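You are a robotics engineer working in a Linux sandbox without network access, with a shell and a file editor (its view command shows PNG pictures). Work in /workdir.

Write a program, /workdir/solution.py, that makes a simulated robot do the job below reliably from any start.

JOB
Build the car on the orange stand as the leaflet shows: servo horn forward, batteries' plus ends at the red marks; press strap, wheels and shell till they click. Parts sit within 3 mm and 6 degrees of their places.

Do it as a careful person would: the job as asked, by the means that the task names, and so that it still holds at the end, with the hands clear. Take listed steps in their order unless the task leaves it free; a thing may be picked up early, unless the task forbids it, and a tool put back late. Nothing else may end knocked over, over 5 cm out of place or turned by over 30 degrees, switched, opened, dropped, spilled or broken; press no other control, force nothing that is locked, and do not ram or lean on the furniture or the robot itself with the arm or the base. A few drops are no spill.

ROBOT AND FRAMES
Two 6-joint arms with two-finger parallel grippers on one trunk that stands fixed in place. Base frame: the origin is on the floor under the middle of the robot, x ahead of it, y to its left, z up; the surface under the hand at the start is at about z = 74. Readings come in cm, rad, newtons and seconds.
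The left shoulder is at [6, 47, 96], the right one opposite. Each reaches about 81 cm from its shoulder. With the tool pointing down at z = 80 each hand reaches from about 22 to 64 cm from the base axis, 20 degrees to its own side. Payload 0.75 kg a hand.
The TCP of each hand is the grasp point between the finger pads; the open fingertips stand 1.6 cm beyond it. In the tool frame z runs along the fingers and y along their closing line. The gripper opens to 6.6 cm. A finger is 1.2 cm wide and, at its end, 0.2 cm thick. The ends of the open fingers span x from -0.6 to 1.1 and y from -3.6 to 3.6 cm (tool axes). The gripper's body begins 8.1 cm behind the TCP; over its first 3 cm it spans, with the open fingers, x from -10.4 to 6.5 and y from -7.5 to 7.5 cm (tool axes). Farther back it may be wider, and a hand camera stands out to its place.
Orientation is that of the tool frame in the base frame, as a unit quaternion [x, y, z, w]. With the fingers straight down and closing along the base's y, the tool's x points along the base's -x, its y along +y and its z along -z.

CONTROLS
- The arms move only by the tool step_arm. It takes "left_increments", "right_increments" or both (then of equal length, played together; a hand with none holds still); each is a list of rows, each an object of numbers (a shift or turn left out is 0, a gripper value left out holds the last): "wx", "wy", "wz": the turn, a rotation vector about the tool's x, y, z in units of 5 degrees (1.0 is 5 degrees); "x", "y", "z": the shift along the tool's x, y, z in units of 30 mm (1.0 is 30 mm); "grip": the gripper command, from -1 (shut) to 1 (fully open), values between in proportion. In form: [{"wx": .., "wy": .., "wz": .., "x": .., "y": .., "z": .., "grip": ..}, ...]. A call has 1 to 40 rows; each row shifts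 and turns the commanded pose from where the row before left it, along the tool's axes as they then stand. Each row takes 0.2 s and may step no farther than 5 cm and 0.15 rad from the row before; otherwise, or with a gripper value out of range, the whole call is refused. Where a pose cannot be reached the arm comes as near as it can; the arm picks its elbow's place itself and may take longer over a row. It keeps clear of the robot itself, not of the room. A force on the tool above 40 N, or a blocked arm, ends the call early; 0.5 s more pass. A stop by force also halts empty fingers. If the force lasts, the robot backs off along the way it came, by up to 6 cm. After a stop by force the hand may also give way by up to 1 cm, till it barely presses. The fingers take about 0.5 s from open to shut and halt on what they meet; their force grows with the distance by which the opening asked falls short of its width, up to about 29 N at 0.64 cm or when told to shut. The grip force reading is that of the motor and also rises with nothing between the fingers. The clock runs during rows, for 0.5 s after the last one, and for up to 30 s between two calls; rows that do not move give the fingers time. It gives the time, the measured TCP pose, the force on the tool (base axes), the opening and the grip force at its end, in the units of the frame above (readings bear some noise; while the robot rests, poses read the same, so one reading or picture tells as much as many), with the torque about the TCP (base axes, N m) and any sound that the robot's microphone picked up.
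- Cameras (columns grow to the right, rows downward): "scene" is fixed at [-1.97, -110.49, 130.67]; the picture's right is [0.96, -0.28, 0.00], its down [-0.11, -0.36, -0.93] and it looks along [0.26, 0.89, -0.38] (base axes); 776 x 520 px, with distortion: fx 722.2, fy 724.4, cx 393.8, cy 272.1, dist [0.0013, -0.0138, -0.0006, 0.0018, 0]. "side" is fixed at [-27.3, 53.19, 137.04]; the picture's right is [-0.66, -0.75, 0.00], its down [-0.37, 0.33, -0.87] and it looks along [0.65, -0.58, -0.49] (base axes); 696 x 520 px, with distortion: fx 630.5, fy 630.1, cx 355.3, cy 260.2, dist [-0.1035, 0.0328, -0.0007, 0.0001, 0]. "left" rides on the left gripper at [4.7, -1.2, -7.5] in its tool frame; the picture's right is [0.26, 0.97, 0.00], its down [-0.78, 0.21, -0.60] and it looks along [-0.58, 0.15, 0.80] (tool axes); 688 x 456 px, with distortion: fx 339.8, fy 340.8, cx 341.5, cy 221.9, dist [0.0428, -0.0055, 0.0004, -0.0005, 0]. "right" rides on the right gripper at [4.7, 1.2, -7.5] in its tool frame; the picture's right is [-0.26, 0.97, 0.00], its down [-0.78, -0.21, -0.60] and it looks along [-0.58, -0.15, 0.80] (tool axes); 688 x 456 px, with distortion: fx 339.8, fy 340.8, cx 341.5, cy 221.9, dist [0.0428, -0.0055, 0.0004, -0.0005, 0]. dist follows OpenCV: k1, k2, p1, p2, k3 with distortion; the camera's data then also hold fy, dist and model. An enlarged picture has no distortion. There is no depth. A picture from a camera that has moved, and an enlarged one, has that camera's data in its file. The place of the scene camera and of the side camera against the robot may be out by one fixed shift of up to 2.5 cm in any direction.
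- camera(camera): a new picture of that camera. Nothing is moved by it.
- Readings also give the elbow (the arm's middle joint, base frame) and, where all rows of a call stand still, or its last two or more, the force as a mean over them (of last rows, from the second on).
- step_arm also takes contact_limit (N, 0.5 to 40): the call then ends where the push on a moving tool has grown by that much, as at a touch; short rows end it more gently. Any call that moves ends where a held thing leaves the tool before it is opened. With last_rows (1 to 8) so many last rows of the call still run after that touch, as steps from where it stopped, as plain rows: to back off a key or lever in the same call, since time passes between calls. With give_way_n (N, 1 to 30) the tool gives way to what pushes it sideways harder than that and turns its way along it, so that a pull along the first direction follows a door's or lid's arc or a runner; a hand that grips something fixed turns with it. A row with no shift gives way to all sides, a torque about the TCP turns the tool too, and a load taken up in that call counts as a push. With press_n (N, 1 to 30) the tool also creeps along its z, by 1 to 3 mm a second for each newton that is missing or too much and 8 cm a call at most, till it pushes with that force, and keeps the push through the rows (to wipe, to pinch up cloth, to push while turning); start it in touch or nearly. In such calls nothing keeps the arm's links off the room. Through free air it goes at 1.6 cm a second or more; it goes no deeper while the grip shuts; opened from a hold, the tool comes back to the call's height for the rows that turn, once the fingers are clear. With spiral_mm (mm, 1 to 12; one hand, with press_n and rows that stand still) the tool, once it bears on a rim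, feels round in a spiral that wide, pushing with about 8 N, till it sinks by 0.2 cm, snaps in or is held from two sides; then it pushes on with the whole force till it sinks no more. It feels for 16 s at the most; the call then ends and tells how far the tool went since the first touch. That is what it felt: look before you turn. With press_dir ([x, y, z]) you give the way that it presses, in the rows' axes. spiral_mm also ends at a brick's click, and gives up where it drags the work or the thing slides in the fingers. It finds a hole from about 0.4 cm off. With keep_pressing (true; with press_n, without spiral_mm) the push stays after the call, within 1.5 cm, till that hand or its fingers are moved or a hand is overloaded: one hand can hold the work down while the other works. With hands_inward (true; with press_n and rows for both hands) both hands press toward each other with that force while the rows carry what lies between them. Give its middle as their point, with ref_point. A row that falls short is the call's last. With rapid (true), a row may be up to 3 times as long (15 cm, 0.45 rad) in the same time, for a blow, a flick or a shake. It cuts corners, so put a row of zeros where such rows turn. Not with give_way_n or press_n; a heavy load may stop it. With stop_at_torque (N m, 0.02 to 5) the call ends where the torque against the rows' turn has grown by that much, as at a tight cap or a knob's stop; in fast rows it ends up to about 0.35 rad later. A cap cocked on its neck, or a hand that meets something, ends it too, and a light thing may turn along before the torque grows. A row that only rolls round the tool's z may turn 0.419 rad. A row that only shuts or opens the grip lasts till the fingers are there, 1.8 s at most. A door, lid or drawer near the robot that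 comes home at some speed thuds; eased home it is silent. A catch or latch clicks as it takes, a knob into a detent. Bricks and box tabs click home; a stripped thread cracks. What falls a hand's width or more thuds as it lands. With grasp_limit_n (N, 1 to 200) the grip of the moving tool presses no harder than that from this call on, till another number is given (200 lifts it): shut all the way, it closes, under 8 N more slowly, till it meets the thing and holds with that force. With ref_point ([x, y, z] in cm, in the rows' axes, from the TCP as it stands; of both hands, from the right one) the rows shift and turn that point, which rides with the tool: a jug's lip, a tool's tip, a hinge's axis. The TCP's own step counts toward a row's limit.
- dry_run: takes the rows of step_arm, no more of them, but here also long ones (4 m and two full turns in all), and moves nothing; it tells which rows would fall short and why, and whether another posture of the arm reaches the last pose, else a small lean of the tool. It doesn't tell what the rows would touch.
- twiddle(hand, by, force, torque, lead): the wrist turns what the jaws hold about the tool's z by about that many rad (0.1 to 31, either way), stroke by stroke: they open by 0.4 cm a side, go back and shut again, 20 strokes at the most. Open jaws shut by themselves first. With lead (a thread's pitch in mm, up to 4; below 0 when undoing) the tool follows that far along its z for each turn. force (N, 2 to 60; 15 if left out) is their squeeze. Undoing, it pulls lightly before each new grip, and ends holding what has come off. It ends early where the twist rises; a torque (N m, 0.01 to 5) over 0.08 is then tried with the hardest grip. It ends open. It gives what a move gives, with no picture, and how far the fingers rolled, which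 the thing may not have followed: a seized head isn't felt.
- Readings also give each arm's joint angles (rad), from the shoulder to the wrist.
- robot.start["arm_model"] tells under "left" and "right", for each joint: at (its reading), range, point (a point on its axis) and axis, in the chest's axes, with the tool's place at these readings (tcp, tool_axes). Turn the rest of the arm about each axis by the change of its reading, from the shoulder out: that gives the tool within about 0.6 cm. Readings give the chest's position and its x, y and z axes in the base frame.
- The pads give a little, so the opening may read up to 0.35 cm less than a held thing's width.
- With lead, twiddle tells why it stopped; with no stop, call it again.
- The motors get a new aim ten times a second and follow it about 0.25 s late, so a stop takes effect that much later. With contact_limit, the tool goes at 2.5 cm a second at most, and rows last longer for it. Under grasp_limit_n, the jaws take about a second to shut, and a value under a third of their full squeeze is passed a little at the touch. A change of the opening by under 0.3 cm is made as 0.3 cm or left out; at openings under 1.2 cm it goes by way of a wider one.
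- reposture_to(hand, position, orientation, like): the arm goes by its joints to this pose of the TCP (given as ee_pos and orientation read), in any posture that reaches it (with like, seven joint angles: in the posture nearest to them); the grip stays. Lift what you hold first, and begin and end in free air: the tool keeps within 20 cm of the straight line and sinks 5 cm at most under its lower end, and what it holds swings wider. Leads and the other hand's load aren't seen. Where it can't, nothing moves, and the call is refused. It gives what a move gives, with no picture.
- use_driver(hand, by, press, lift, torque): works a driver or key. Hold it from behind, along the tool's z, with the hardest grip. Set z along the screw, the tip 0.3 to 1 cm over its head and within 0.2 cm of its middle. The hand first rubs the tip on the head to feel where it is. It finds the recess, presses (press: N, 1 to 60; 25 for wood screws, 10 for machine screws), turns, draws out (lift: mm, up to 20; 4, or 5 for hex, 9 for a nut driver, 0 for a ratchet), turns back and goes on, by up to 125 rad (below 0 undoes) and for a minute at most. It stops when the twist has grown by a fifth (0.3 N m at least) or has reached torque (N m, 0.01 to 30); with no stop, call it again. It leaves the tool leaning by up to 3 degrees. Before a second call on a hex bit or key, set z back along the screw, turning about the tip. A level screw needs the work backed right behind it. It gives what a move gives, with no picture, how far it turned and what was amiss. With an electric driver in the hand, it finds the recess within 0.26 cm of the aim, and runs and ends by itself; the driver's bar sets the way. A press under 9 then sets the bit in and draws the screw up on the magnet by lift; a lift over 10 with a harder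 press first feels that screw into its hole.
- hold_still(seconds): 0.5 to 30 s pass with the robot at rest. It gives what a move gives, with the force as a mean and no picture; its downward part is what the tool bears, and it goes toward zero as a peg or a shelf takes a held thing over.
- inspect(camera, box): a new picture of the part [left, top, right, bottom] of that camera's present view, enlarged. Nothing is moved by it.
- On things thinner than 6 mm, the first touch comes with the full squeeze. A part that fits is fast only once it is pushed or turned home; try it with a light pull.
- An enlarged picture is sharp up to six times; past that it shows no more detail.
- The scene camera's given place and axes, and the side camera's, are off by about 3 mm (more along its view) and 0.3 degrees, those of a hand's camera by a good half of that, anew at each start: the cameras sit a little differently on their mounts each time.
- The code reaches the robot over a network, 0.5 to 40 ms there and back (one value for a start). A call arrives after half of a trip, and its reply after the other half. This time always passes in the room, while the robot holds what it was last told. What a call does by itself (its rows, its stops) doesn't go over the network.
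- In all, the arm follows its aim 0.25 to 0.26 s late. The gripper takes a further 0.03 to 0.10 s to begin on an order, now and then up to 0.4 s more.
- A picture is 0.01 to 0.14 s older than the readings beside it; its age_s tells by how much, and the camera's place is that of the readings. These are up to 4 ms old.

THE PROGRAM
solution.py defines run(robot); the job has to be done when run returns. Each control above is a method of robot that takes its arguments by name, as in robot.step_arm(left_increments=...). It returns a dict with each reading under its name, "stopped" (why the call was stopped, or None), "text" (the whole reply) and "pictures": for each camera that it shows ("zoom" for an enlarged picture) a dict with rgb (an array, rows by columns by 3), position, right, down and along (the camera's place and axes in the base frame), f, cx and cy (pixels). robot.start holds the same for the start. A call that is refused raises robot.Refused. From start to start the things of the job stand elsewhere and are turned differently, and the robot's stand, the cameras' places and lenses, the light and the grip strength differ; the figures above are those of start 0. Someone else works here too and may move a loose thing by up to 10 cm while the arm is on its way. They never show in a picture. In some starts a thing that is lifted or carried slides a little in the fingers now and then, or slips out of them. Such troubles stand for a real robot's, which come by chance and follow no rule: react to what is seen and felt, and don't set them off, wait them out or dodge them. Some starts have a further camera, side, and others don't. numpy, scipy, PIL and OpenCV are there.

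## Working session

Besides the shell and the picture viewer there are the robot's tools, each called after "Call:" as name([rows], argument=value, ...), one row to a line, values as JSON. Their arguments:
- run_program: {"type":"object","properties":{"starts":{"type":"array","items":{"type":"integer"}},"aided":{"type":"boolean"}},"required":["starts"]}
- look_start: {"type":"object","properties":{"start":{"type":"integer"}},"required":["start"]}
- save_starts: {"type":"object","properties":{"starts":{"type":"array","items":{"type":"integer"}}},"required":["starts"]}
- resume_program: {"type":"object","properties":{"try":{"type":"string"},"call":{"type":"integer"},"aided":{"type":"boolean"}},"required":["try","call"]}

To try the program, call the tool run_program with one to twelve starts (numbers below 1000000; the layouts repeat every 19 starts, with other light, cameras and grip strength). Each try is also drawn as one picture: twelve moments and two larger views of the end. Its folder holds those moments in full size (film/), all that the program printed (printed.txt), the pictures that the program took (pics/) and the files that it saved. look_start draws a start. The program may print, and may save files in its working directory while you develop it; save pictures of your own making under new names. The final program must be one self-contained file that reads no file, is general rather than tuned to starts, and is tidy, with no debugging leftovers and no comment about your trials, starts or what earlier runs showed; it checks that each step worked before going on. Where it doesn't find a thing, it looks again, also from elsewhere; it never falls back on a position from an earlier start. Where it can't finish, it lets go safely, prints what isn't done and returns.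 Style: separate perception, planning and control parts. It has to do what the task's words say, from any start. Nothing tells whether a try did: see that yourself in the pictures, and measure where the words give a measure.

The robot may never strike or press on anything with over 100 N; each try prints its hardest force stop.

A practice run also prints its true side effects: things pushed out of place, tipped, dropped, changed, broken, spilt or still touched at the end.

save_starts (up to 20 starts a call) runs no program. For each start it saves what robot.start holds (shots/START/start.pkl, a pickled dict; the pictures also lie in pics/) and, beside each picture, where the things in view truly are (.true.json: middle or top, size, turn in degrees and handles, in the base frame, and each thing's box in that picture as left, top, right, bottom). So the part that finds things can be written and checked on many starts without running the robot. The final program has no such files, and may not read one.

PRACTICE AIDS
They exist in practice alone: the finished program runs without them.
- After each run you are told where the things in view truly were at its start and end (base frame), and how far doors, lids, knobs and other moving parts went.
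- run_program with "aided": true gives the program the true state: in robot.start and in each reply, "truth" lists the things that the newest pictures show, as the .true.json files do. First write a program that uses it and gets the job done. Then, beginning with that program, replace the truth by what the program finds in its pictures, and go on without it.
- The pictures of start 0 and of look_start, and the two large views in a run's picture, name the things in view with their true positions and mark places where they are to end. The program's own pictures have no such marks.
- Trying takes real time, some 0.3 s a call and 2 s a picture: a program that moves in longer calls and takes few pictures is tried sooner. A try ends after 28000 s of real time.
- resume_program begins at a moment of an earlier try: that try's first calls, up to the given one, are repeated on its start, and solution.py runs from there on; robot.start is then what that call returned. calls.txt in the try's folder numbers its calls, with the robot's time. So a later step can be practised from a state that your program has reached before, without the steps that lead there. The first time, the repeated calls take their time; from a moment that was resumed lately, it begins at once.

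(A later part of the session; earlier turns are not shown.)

View /workdir/dev/s.png

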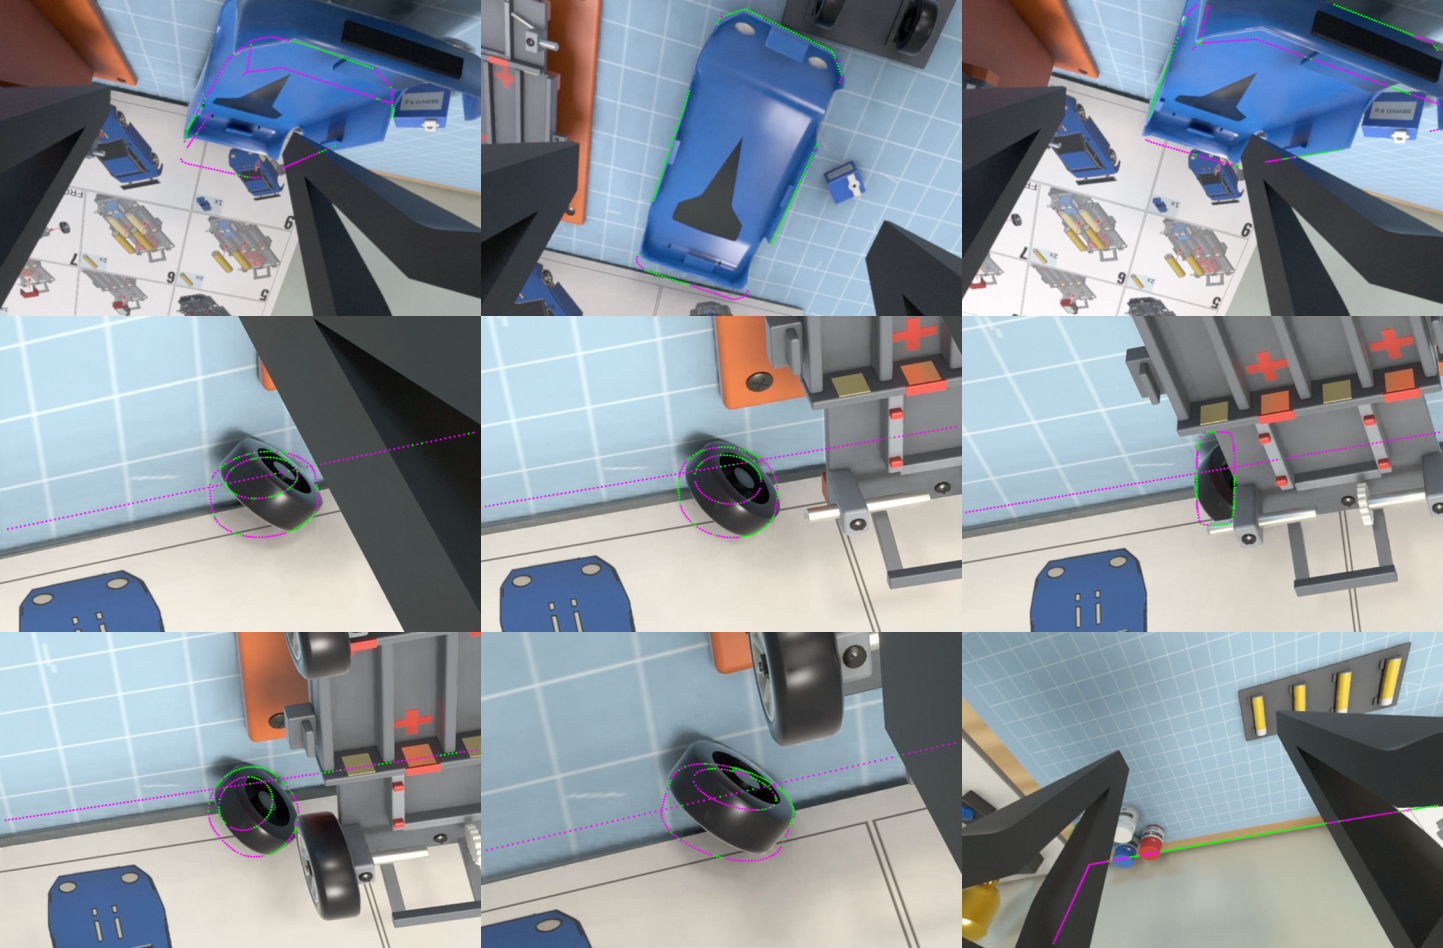

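```bash
cd /workdir; wc -l src/*.py; cat src/00_head.py src/10_const.py src/15_shapes.py src/16_models.py src/17_kinds.py
```

```text
    83 src/00_head.py
    13 src/10_const.py
    98 src/15_shapes.py
   109 src/16_models.py
   139 src/17_kinds.py
   180 src/20_camera.py
   120 src/25_fit.py
   182 src/27_find.py
   267 src/28_scene.py
   130 src/30_kinematics.py
   319 src/35_plan.py
   225 src/50_arm.py
   495 src/60_job.py
  2360 total
"""Builds the model car on its stand with two soft-jointed arms.

Lengths are in cm and angles in rad. A pose is a 4 x 4 matrix. The world frame is that of the
cutting mat's grid, which lies close to the robot's base frame.
"""
import itertools
import math
import time

import cv2
import numpy as np
from scipy.spatial import ConvexHull
from scipy.spatial.distance import cdist
from scipy.spatial.transform import Rotation

# ======================================================================================
# Geometry
# ======================================================================================

X, Y, Z = np.eye(3)
DEG = math.pi / 180


def turn(vector):
    """Rotation matrix of a rotation vector."""
    return cv2.Rodrigues(np.asarray(vector, float))[0]


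def turn_vector(matrix):
    return Rotation.from_matrix(matrix).as_rotvec()


def pose(position=(0, 0, 0), rotation=None):
    result = np.eye(4)
    result[:3, 3] = position
    if rotation is not None:
        result[:3, :3] = rotation
    return result


def flat_pose(x, y, z, yaw=0.0):
    return pose((x, y, z), turn(yaw * Z))


def inverse(frame):
    return pose(-frame[:3, :3].T @ frame[:3, 3], frame[:3, :3].T)


def carry(frame, points):
    return np.asarray(points, float) @ frame[:3, :3].T + frame[:3, 3]


def shifted(frame, shift):
    return pose(shift) @ frame


def nudged(frame, step):
    """The frame after a shift (step[:3]) and a turn about its own origin (step[3:])."""
    return pose(frame[:3, 3] + step[:3], turn(step[3:]) @ frame[:3, :3])


def difference(frame, origin):
    """The step that nudges `origin` into `frame`."""
    return np.r_[frame[:3, 3] - origin[:3, 3], turn_vector(frame[:3, :3] @ origin[:3, :3].T)]


def yaw_of(frame):
    return math.atan2(frame[1, 0], frame[0, 0])


def wrap(value, period=2 * math.pi):
    return (value + period / 2) % period - period / 2


def unit(vectors):
    vectors = np.asarray(vectors, float)
    return vectors / np.maximum(np.linalg.norm(vectors, axis=-1, keepdims=True), 1e-12)


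def tukey(residuals, reach):
    return np.clip(1 - (residuals / reach) ** 2, 0, 1) ** 2


TABLE_Z = 74.0
GRID = 2.0
MAT_COLOUR = np.array([150, 180, 195], np.float32)
REACHABLE = np.array([(18, -55), (72, 55)])
FULL_OPENING = 6.6
class Keep(list):  #D
    def append(self, k): d = {**k[2].__dict__, "maps": {}, "hand": [f for s, f in k[2].hand]}; d["rgb"] = cv2.imencode(".jpg", d["rgb"], [1, 96])[1]; list.append(self, (k[0], k[1], d, *k[3:]))  #D
    def extend(self, ks): [self.append(k) for k in ks]  #D
TRACE, KEEP, LOG, LAST = [], Keep(), [], {}  #D
def TRUTH(part): return [(t["centre"][1], t["centre"][2], t["tilt"]) for t in LAST.get("truth") or [] if part.kind.name in t["name"].split()[-1] and t["centre"][2] > 78]  #D
def note(*a): LOG.append(" ".join("%.2f" % v if isinstance(v, float) else str(v) for v in a))  #D


# ======================================================================================
# Shapes: every thing is a set of painted convex solids
# ======================================================================================

class Solid:
    """Its edges are matched to pictures if it is `outlined`; those of a `rough` one only from the side or from below."""

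    def __init__(self, corners, paint="grey", outlined=True, rough=False):
        corners = np.asarray(corners, float)
        hull = ConvexHull(corners)
        self.paint, self.outlined, self.rough = paint, outlined, rough
        self.corners = corners[hull.vertices]
        self.planes = np.unique(np.round(hull.equations, 6) + 0.0, axis=0)
        self.edges = []
        for face, neighbours in enumerate(hull.neighbors):
            for skipped, other in enumerate(neighbours):
                first, second = hull.equations[face, :3], hull.equations[other, :3]
                if face < other and first @ second < 0.99999:
                    self.edges.append([*corners[np.delete(hull.simplices[face], skipped)], first, second])

    def depth(self, points):
        """Negative inside, and outside no more than the distance to the solid."""
        return (points @ self.planes[:, :3].T + self.planes[:, 3]).max(-1)


def box(xs, ys, zs, paint="grey", outlined=True):
    return Solid(list(itertools.product(xs, ys, zs)), paint, outlined)


def rod(axis, centre, radii, stations, paint="grey", flats=np.inf, sides=32):
    """A body of revolution along axis 0, 1 or 2, optionally flattened above and below."""
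    angles = (np.arange(sides) + 0.5) * 2 * np.pi / sides
    rings = []
    for radius, station in zip(np.broadcast_to(radii, len(stations)), stations):
        ring = radius * np.c_[np.cos(angles), np.sin(angles)]
        ring[:, 1] = np.clip(ring[:, 1], -flats, flats)
        rings.append(np.insert(ring + centre, axis, station, axis=1))
    return Solid(np.vstack(rings), paint)


class Shape:
    """`slack` is how deep a ray may graze it; with a `span` over 1 it also masks what shows against it."""

    def __init__(self, solids, slack=0.004, span=1):
        self.solids, self.slack, self.span = solids, slack, span
        self.corners = np.vstack([s.corners for s in solids])
        self.low, self.high = self.corners.min(0), self.corners.max(0)
        self.first_corner = np.cumsum([0] + [len(s.corners) for s in solids])
        self.middle, self.middles = (self.low + self.high) / 2, np.array([s.corners.mean(0) for s in solids])
        self.radius = np.linalg.norm(self.corners - self.middle, axis=1).max()
        self.paints = sorted({s.paint for s in solids})
        self.bounds = self if len(solids) == 1 else Shape([box(*zip(self.low, self.high))])
        self.edges = np.array([edge for s in solids if s.outlined for edge in s.edges]).reshape(-1, 4, 3)
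        self.edge_paints = np.array([s.paint for s in solids if s.outlined for _ in s.edges])
        self.rough_edges = np.array([s.rough for s in solids if s.outlined for _ in s.edges])
        self.planes = np.vstack([s.planes for s in solids]).astype(np.float32)
        self.first_plane = np.cumsum([0] + [len(s.planes) for s in solids[:-1]])

    def narrowed(self, share):
        return Shape([Solid(s.corners * (1, share, 1), s.paint, s.outlined, s.rough) for s in self.solids])

    def painted(self, paint):
        return Shape([s for s in self.solids if s.paint == paint])

    def depth(self, points):
        heights = np.asarray(points, np.float32) @ self.planes[:, :3].T + self.planes[:, 3]
        return np.maximum.reduceat(heights, self.first_plane, axis=-1).min(-1)

    def entries(self, eye, targets, shrink=0.0):
        """For each ray from the eye and each solid, where it enters (1 is at the target; inf for a miss)."""
        rates = (targets - eye).astype(np.float32) @ self.planes[:, :3].T
        heights = (self.planes[:, :3] @ eye + self.planes[:, 3] + shrink).astype(np.float32)
        rates[np.abs(rates) < 1e-9] = 1e-9
        crossings = -heights / rates
        enter = np.maximum.reduceat(np.where(rates < 0, crossings, 0), self.first_plane, axis=1)
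        leave = np.minimum.reduceat(np.where(rates > 0, crossings, np.inf), self.first_plane, axis=1)
        return np.where(enter < leave, enter, np.inf)

    def hides(self, eye, targets, shrink=0.004):
        return (self.entries(eye, targets, shrink) < 1).any(1)


def room(points, margins, obstacles):
    """By how much the points keep their margins from the table and the obstacles, which are shapes with their poses."""
    margins = np.broadcast_to(margins, points.shape[:-1]).ravel()
    points = points.reshape(-1, 3)
    least = (points[:, 2] - TABLE_Z - margins).min()
    gaps = cdist(np.reshape([carry(frame, shape.middle) for shape, frame in obstacles], (-1, 3)), points)
    for (shape, frame), gap, nearest in zip(obstacles, gaps, gaps.min(1)):
        if nearest < shape.radius + 2.5:
            local = (points - frame[:3, 3]) @ frame[:3, :3]
            near = np.nonzero(gap < shape.radius + 2.5)[0]
            near = near[(np.abs(local[near] - shape.middle) < shape.high - shape.middle + 2.5).all(1)]
            if len(near):
                least = min(least, (shape.depth(local[near]) - margins[near]).min())
    return least


def both_sides(make):
    return [solid for side in (-1, 1) for solid in make(side)]


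def sided(side, *values):
    return [side * value for value in values]


# The chassis' origin is the middle of its plate's top; the car's front points to -x.
CHASSIS_HEIGHT = 5.25
BAY_PITCH = 1.374
AXLES_X, AXLE_Z = (-4.604, 4.823), 0.789
RED_TABS = [(-1.5, -3.51, -3.245), (0.5, -3.51, -3.245), (-0.5, 1.32, 1.57), (1.5, 1.32, 1.57)]

STAND = Shape([
    box((-7.15, 7.25), (-3.58, 3.58), (-CHASSIS_HEIGHT, -4.72), "orange"),
    box((-6.36, 5.79), (-1.3, 1.3), (-4.72, -0.3), "orange", outlined=False),
    box((-5.96, 5.96), (-2.38, 2.38), (-0.3, 0)),
    box((-3.168, 1.56), (-2.89, 2.89), (-0.3, 0)),
    box((-6.95, -5.96), (-2.1, 2.1), (-0.3, 0.3), "black", outlined=False),
    box((5.7, 6.65), (-1.6, 0.7), (0, 2.16), outlined=False),
    box((4.6, 5.3), (0.5, 0.8), (0, 1.4), outlined=False),
    box((-3.497, -3.255), (-2.435, 2.435), (0, 0.744)),
    box((1.33, 1.56), (-2.907, 2.907), (0, 0.744)),
    box((-5.939, -5.721), (-1.088, 1.088), (0, 0.487)),
    box((-3.609, -3.497), (-1.088, 1.088), (0, 0.487)),
    box((1.56, 1.775), (-1, 1), (0, 0.297)),
    box((4.312, 4.589), (-1, 1), (0, 0.297)),
    *[box((-3.168, 1.31), k * BAY_PITCH + np.array([-0.13, 0.13]), (0, 0.476)) for k in range(-2, 3)],
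    *[box((low, high), k * BAY_PITCH + np.array([-0.39, 0.39]), (0.734, 0.785), "red") for k, low, high in RED_TABS],
    *both_sides(lambda s: [
        box((-5.721, -3.609), sided(s, 0.83, 1.088), (0, 0.487)),
        box((1.775, 4.312), sided(s, 1.0, 1.305), (0, 0.412)),
        *[box((x - 0.088, x + 0.088), sided(s, 1.076, 1.297), (0.412, 0.587), "red") for x in (2.347, 3.865)],
        *[box((x - 0.386, x + 0.386), sided(s, 1.959, 2.473), (0, 1.15)) for x in AXLES_X],
        *[rod(1, (x, AXLE_Z), 0.143, sided(s, 2.473, 3.14), sides=12) for x in AXLES_X],
        box((-0.49, 0.69), sided(s, 2.89, 3.53), (-0.3, 0.225)),
        box((-0.39, 0.59), sided(s, 3.07, 3.23), (0.225, 0.55))])])

MOTOR = Shape([
    rod(0, (0, 0), (1, 1, 0.85), (-0.73, 1.07, 1.22), "grey", flats=0.77),
    rod(0, (0, 0), 1, (-1.22, -0.73), "red", flats=0.77),
    rod(0, (0, 0), 0.465, (-1.38, -1.22), "red", sides=16),
    rod(0, (0, 0), 0.28, (1.22, 1.33), sides=12),
    rod(0, (0, 0), 0.41, (1.54, 2.03), "brass", sides=16)])

SERVO = Shape([
    box((-0.99, 0.99), (-0.79, 0.79), (-0.85, 0.85), "blue"),
    rod(2, (-0.435, 0), 0.3, (0.85, 0.93), "white", sides=16),
    box((-0.635, -0.235), (-0.75, 0.75), (0.93, 1.01), "white"),
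    rod(2, (-0.435, 0), 0.11, (1.01, 1.07), "black", sides=12)])

STRAP = Shape([
    box((-0.595, 0.595), (-1.215, 1.215), (0.505, 0.635), "red"),
    *both_sides(lambda s: [box((-0.595, 0.595), sided(s, 1.06, 1.215), (-0.635, 0.505), "red")])])

BATTERY = Shape([
    rod(0, (0, 0), 0.535, (-2.2, -2.185)),
    rod(0, (0, 0), 0.522, (-2.185, 1.32), "yellow"),
    rod(0, (0, 0), 0.522, (1.32, 2.04), "white"),
    rod(0, (0, 0), 0.19, (2.04, 2.2), sides=12)])

# A wheel's spokes face its +y.
WHEEL = Shape([
    rod(1, (0, 0), (0.86, 1.17, 1.225, 1.245, 1.225, 1.17, 0.86), (-0.49, -0.425, -0.36, 0, 0.36, 0.425, 0.49), "tyre"),
    rod(1, (0, 0), 0.83, (-0.495, 0.495), "tyre")])

CABIN = [(-2.347, 2.535), (0.1, 3.75), (3.15, 3.75), (5.2, 2.535)]
BODY = [(-7.4, 2.4, 1.3), (-6.6, 3.4, 1.9), (-4.5, 3.7, 2.4), (5.0, 3.7, 2.45), (7.0, 3.5, 2.4), (7.4, 2.9, 2.2)]
SHELL = Shape([
    Solid([(x, s * y, z) for s in (-1, 1) for x, half, top in BODY for y, z in ((half, 0), (half, top - 0.5), (half - 0.8, top))],
          "blue", rough=True),
    *[box((x - 1.6, x + 1.6), (-3.72, 3.72), (-0.03, 1.0), "blue", outlined=False) for x in AXLES_X],
    Solid([(x, s * 2.33, z) for s in (-1, 1) for x, z in CABIN], "black"),
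    box((-0.205, 3.354), (-2.215, 2.215), (3.75, 3.844), "blue"),
    rod(2, (1.527, 0), 1.127, (3.844, 3.854), "white"),
    box((6.515, 7.485), (-3.175, 3.175), (3.095, 3.2), "black"),
    *both_sides(lambda s: [box((-4.45, -3.15), sided(s, 0.48, 0.82), (2.5, 2.51), "white"),
                           box((-1.7, -1.1), sided(s, 2.3, 3.1), (2.5, 2.9), "blue", outlined=False)])])

WHEEL_RACK = Shape([box((-1.77, 1.77), (-4.13, 4.13), (0, 0.41), "rack"),
                    *both_sides(lambda s: [box((-1.25, 1.25), sided(s, 1.45, 3.15), (0.41, 0.7), "rack", outlined=False)])])
BATTERY_RACK = Shape([box((-3, 3), (-8, 8), (0, 0.4), "rack")])

# The leaflet's origin is the middle of its foot.
LEAFLET = Shape([Solid([(x, y, z) for y in (-21, 21) for x, z in ((0, 0), (11.6, 28.7), (14.5, 0))], "paper")])
LEAFLET_ZONE = Shape([Solid([(x, y, z) for y in (-32, 32) for x, z in ((7, 0), (18.6, 28.7), (25, 0))])])

# The arms stand on a plinth, given in the base frame.
PLINTH = Shape([box((-30, 18.4), (-80, 80), (60, 83.9))])


def finger_solids(opening):
    """The tool's frame lies midway between the fingertips, with z pointing out of the hand."""
    half = opening / 2 - 0.01
    return both_sides(lambda s: [
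        Solid([(x, s * (half + y), 0) for x in (-0.495, 0.495) for y in (0, 0.15)]
              + [(x, s * (half + y), -4) for x in (-1.93, 1.27) for y in (0.39, 1.95)], "black"),
        box((-2.9, 2.7), sided(s, half + 0.39, half + 2.5), (-9.7, -4), outlined=False)])


def finger_mask(width):
    """What the fingers hide from their camera while they hold a thing of this width."""
    return Shape(finger_solids(width + 0.1)[::2] + finger_solids(width + 0.7)[1::2], -0.02)


FINGERTIPS = pose((0.38, 0, 1.5))


# ======================================================================================
# The kinds of part, how they may be held, and where they go
# ======================================================================================

def cycle(axis, count):
    return [pose(rotation=turn(2 * math.pi * k / count * axis)) for k in range(count)]


class Grip:
    """The tool's pose in the part's frame, the width between the fingers, and how poor a hold it is."""

    def __init__(self, frame, width, cost):
        self.frame, self.width, self.cost = frame, width, cost


def grips(centre, closing, width, depths, lean_limit=180, slides=(0,), cost=0.0, down=-Z):
    """Holds with this closing line, leant about it in steps from the way `down`; earlier depths and slides are the better ones."""
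    result = []
    for lean in np.arange(-lean_limit, min(lean_limit, 175) + 1, 7.5):
        along = turn(lean * DEG * closing) @ down
        for (d, depth), (s, slide), across in itertools.product(enumerate(depths), enumerate(slides), (closing, -closing)):
            frame = pose(centre + depth * along + slide * np.cross(closing, down), np.c_[np.cross(across, along), across, along])
            result.append(Grip(frame, width, cost + 0.6 * d + 0.2 * s))
    return result


class Kind:
    """A kind of part.

    mark: the paint that gives it away, and the least and most area that this covers
    twins: the turns that leave it the same
    rests: the ways it can lie, upright first, each with the height of its origin
    lead: how far from its seat it is still clear of the chassis
    mouth: how near its seat it gets only if it has found the way in
    poise: its pose from the seat when it is let go, if it is laid in with its -x end first
    berth: how far the fingers keep from everything else at its seat
    play: the most misfit at which it counts as seated
    gives: the shares of its width that it may shrink to in a grip
    topple: the most that it may be tilted when it is put down
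    """

    def __init__(self, name, shape, mark, holds, twins, rests, lead, mouth=0.0, poise=None, berth=0.06, play=0.36,
                 clicks=False, gives=(), topple=20 * DEG):
        self.name, self.shape, self.grips, self.twins = name, shape, holds, np.array(twins)
        self.paint, self.areas = mark[0], mark[1:]
        self.gripped = [shape] + [shape.narrowed(share) for share in gives]
        self.backdrop = Shape(shape.solids, -0.08, span=4)
        self.rests = [pose(height * Z, turn(tilt * DEG * axis)) for axis, tilt, height in rests]
        self.lead, self.mouth, self.poise = lead, mouth, poise
        self.berth, self.play, self.clicks, self.topple = berth, play, clicks, topple

    def twin_near(self, frame, other):
        twins = frame @ self.twins
        return twins[(twins[:, :3, :3] * other[:3, :3]).sum((1, 2)).argmax()]

    def misfit(self, frame, other):
        """How far at most a point of the part moves from one pose to the other. A round part's roll does not count."""
        step = difference(self.twin_near(frame, other), other)
        if len(self.twins) > 2:
            axis = unit(other[:3, :3] @ turn_vector(self.twins[1, :3, :3]))
            step[3:] -= (step[3:] @ axis) * axis
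        return np.linalg.norm(step[:3]) + self.shape.radius * np.linalg.norm(step[3:])

    def tilt(self, frame):
        """How far the part is from upright."""
        return math.acos(np.clip((frame @ self.twins)[:, 2, 2].max(), -1, 1))

    def attitudes(self):
        """Turns of the part that leave no gap of more than some 15 degrees among all that it can have."""
        ups = []
        for up in unit(sorted(itertools.product(range(-3, 4), repeat=3), key=lambda v: (np.abs(v).sum(), -v[2]))[1:]):
            if all((self.twins[:, :3, :3] @ up @ other).max() < math.cos(17 * DEG) for other in ups):
                ups.append(up)
        return [turn(yaw * DEG * Z) @ Rotation.align_vectors([Z], [up])[0].as_matrix() for up in ups for yaw in range(0, 360, 20)]

    def lowest(self, frame):
        return carry(frame, self.shape.corners)[:, 2].min()

    def askew(self, frame):
        """Poses on one of its lower edges, from which the part is sure to fall into this pose."""
        corners, middle, tipped = carry(frame, self.shape.corners), carry(frame, self.shape.middle), []
        base = corners[corners[:, 2] < self.lowest(frame) + 0.04]
        for axis in (side * axis for axis in frame[:3, :3].T if abs(axis[2]) < 0.1 for side in (-1, 1)):
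            way = np.cross(axis, Z)
            edge = base[(base @ way).argmax()]
            angle = min(self.topple, 0.82 * math.atan2((edge - middle) @ way, (middle - edge)[2]))
            if angle > 5 * DEG:
                other = pose(edge, turn(angle * axis)) @ shifted(frame, -edge)
                tipped.append(shifted(other, (self.lowest(frame) - self.lowest(other)) * Z))
        return tipped


MOTORS = Kind("motor", MOTOR, ("red", 0.2, 7),
              grips(0.06 * X, Y, 2.0, (0.15, 0.0), 45) + grips(0.33 * X, X, 3.41, (0.25,), 90, cost=3)
              + grips(0.06 * X, Z, 1.54, (0.15,), 30, cost=3, down=-Y), cycle(X, 2),
              [(X, 0, 0.77), (X, 90, 1.0), (X, 45, 1.0), (X, -45, 1.0)], lead=0.6, poise=pose((0.2, 0, 0.19), turn(-7.5 * DEG * Y)), play=0.24)
STRAPS = Kind("strap", STRAP, ("red", 0.3, 9),
              grips(0 * X, Y, 2.43, (0.3, 0.1)) + grips(0.45 * Z, X, 1.19, (0.0,), cost=2), cycle(Z, 2),
              [(X, 0, 0.635), (Y, 90, 0.595), (X, 90, 1.215), (X, 180, 0.635)], lead=1.0, mouth=0.4, play=0.5, clicks=True)
SERVOS = Kind("servo", SERVO, ("blue", 0.4, 12),
              grips(0 * X, Y, 1.58, (0.1, -0.15)) + grips(0 * X, X, 1.98, (-0.15, -0.35), cost=0.5), cycle(Z, 1),
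              [(X, 0, 0.85), (X, 90, 0.79), (X, -90, 0.79), (Y, 90, 0.99), (Y, -90, 0.99), (X, 180, 1.0)], lead=0.65, mouth=0.2)
BATTERIES = Kind("battery", BATTERY, ("yellow", 0.8, 9),
                 grips(0 * X, Y, 1.04, (0.12, 0.0), 30, slides=(-0.65, 0, 0.65))
                 + grips(0 * X, Y, 1.04, (0.05,), 52.5, slides=(0, -1.4, 1.4), cost=5) + grips(0 * X, X, 4.4, (0.1,), 0, cost=6), cycle(X, 48),
                 [(X, 0, 0.52)], lead=1.0, poise=pose((0.2, 0, 0.52), turn(-10 * DEG * Y)), berth=0.25)
WHEELS = Kind("wheel", WHEEL, ("rack", 1, 14),
              grips(0 * X, X, 2.48, (0.35, 0.22, 0.1), 60, slides=(0.1, 0.25, 0.38))
              + grips(0 * X, X, 2.48, (0.08,), 90, cost=2.5) + grips(0 * X, Y, 0.98, (0.0,), 0, cost=4), cycle(Y, 48),
              [(X, 0, 1.24), (X, 90, 0.49), (X, -90, 0.49)], lead=0.8, mouth=0.3, berth=0.24, play=0.5, clicks=True, topple=10 * DEG)
SHELLS = Kind("shell", SHELL, ("blue", 12, 200),
              grips(np.array([1.0, 0, 3.2]), Y, 4.63, (0.35, 0.2), 45)
              + both_sides(lambda s: grips(np.array([0.1, s * 3.6, 1.15]), Y, 0.25, (0.0,), 52.5, cost=8, down=Z)
                           + grips(np.array([1.5, s * 2.7, 1.2]), Z, 2.4, (0.0,), 30, cost=8, down=-s * Y)), cycle(Z, 1),
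              [(X, 0, 0.0), (Y, -168, 3.58), (X, 90, 3.7), (X, -90, 3.7)], lead=1.1, mouth=0.6, play=0.7, clicks=True, gives=[0.92],
              topple=62 * DEG)
KINDS = SHELLS, STRAPS, SERVOS, MOTORS, BATTERIES, WHEELS


class Step:
    """A part's seat on the chassis, and the side that it comes in from."""

    def __init__(self, title, kind, position, yaw=0, entry=Z):
        self.title, self.kind, self.entry = title, kind, entry
        self.seat = flat_pose(*position, yaw * DEG)
        self.release = self.seat if kind.poise is None else self.seat @ kind.poise


STEPS = [
    Step("motor", MOTORS, (3.03, 0, 0.78)),
    Step("motor strap", STRAPS, (3.11, 0, 1.16)),
    Step("steering servo", SERVOS, (-4.665, 0, 0.85)),
    *[Step(f"battery in bay {int(k + 2.5)}", BATTERIES, (-0.96, k * BAY_PITCH, 0.52), yaw)
      for k, yaw in ((-1.5, 180), (0.5, 180), (-0.5, 0), (1.5, 0))],
    *[Step(f"{end} {name} wheel", WHEELS, (x - 0.02, side * 3.0, AXLE_Z + 0.035), 90 - 90 * side, side * Y)
      for name, side in (("left", -1), ("right", 1)) for end, x in zip(("front", "rear"), AXLES_X)],
    Step("body shell", SHELLS, (0, 0, 0))]
```

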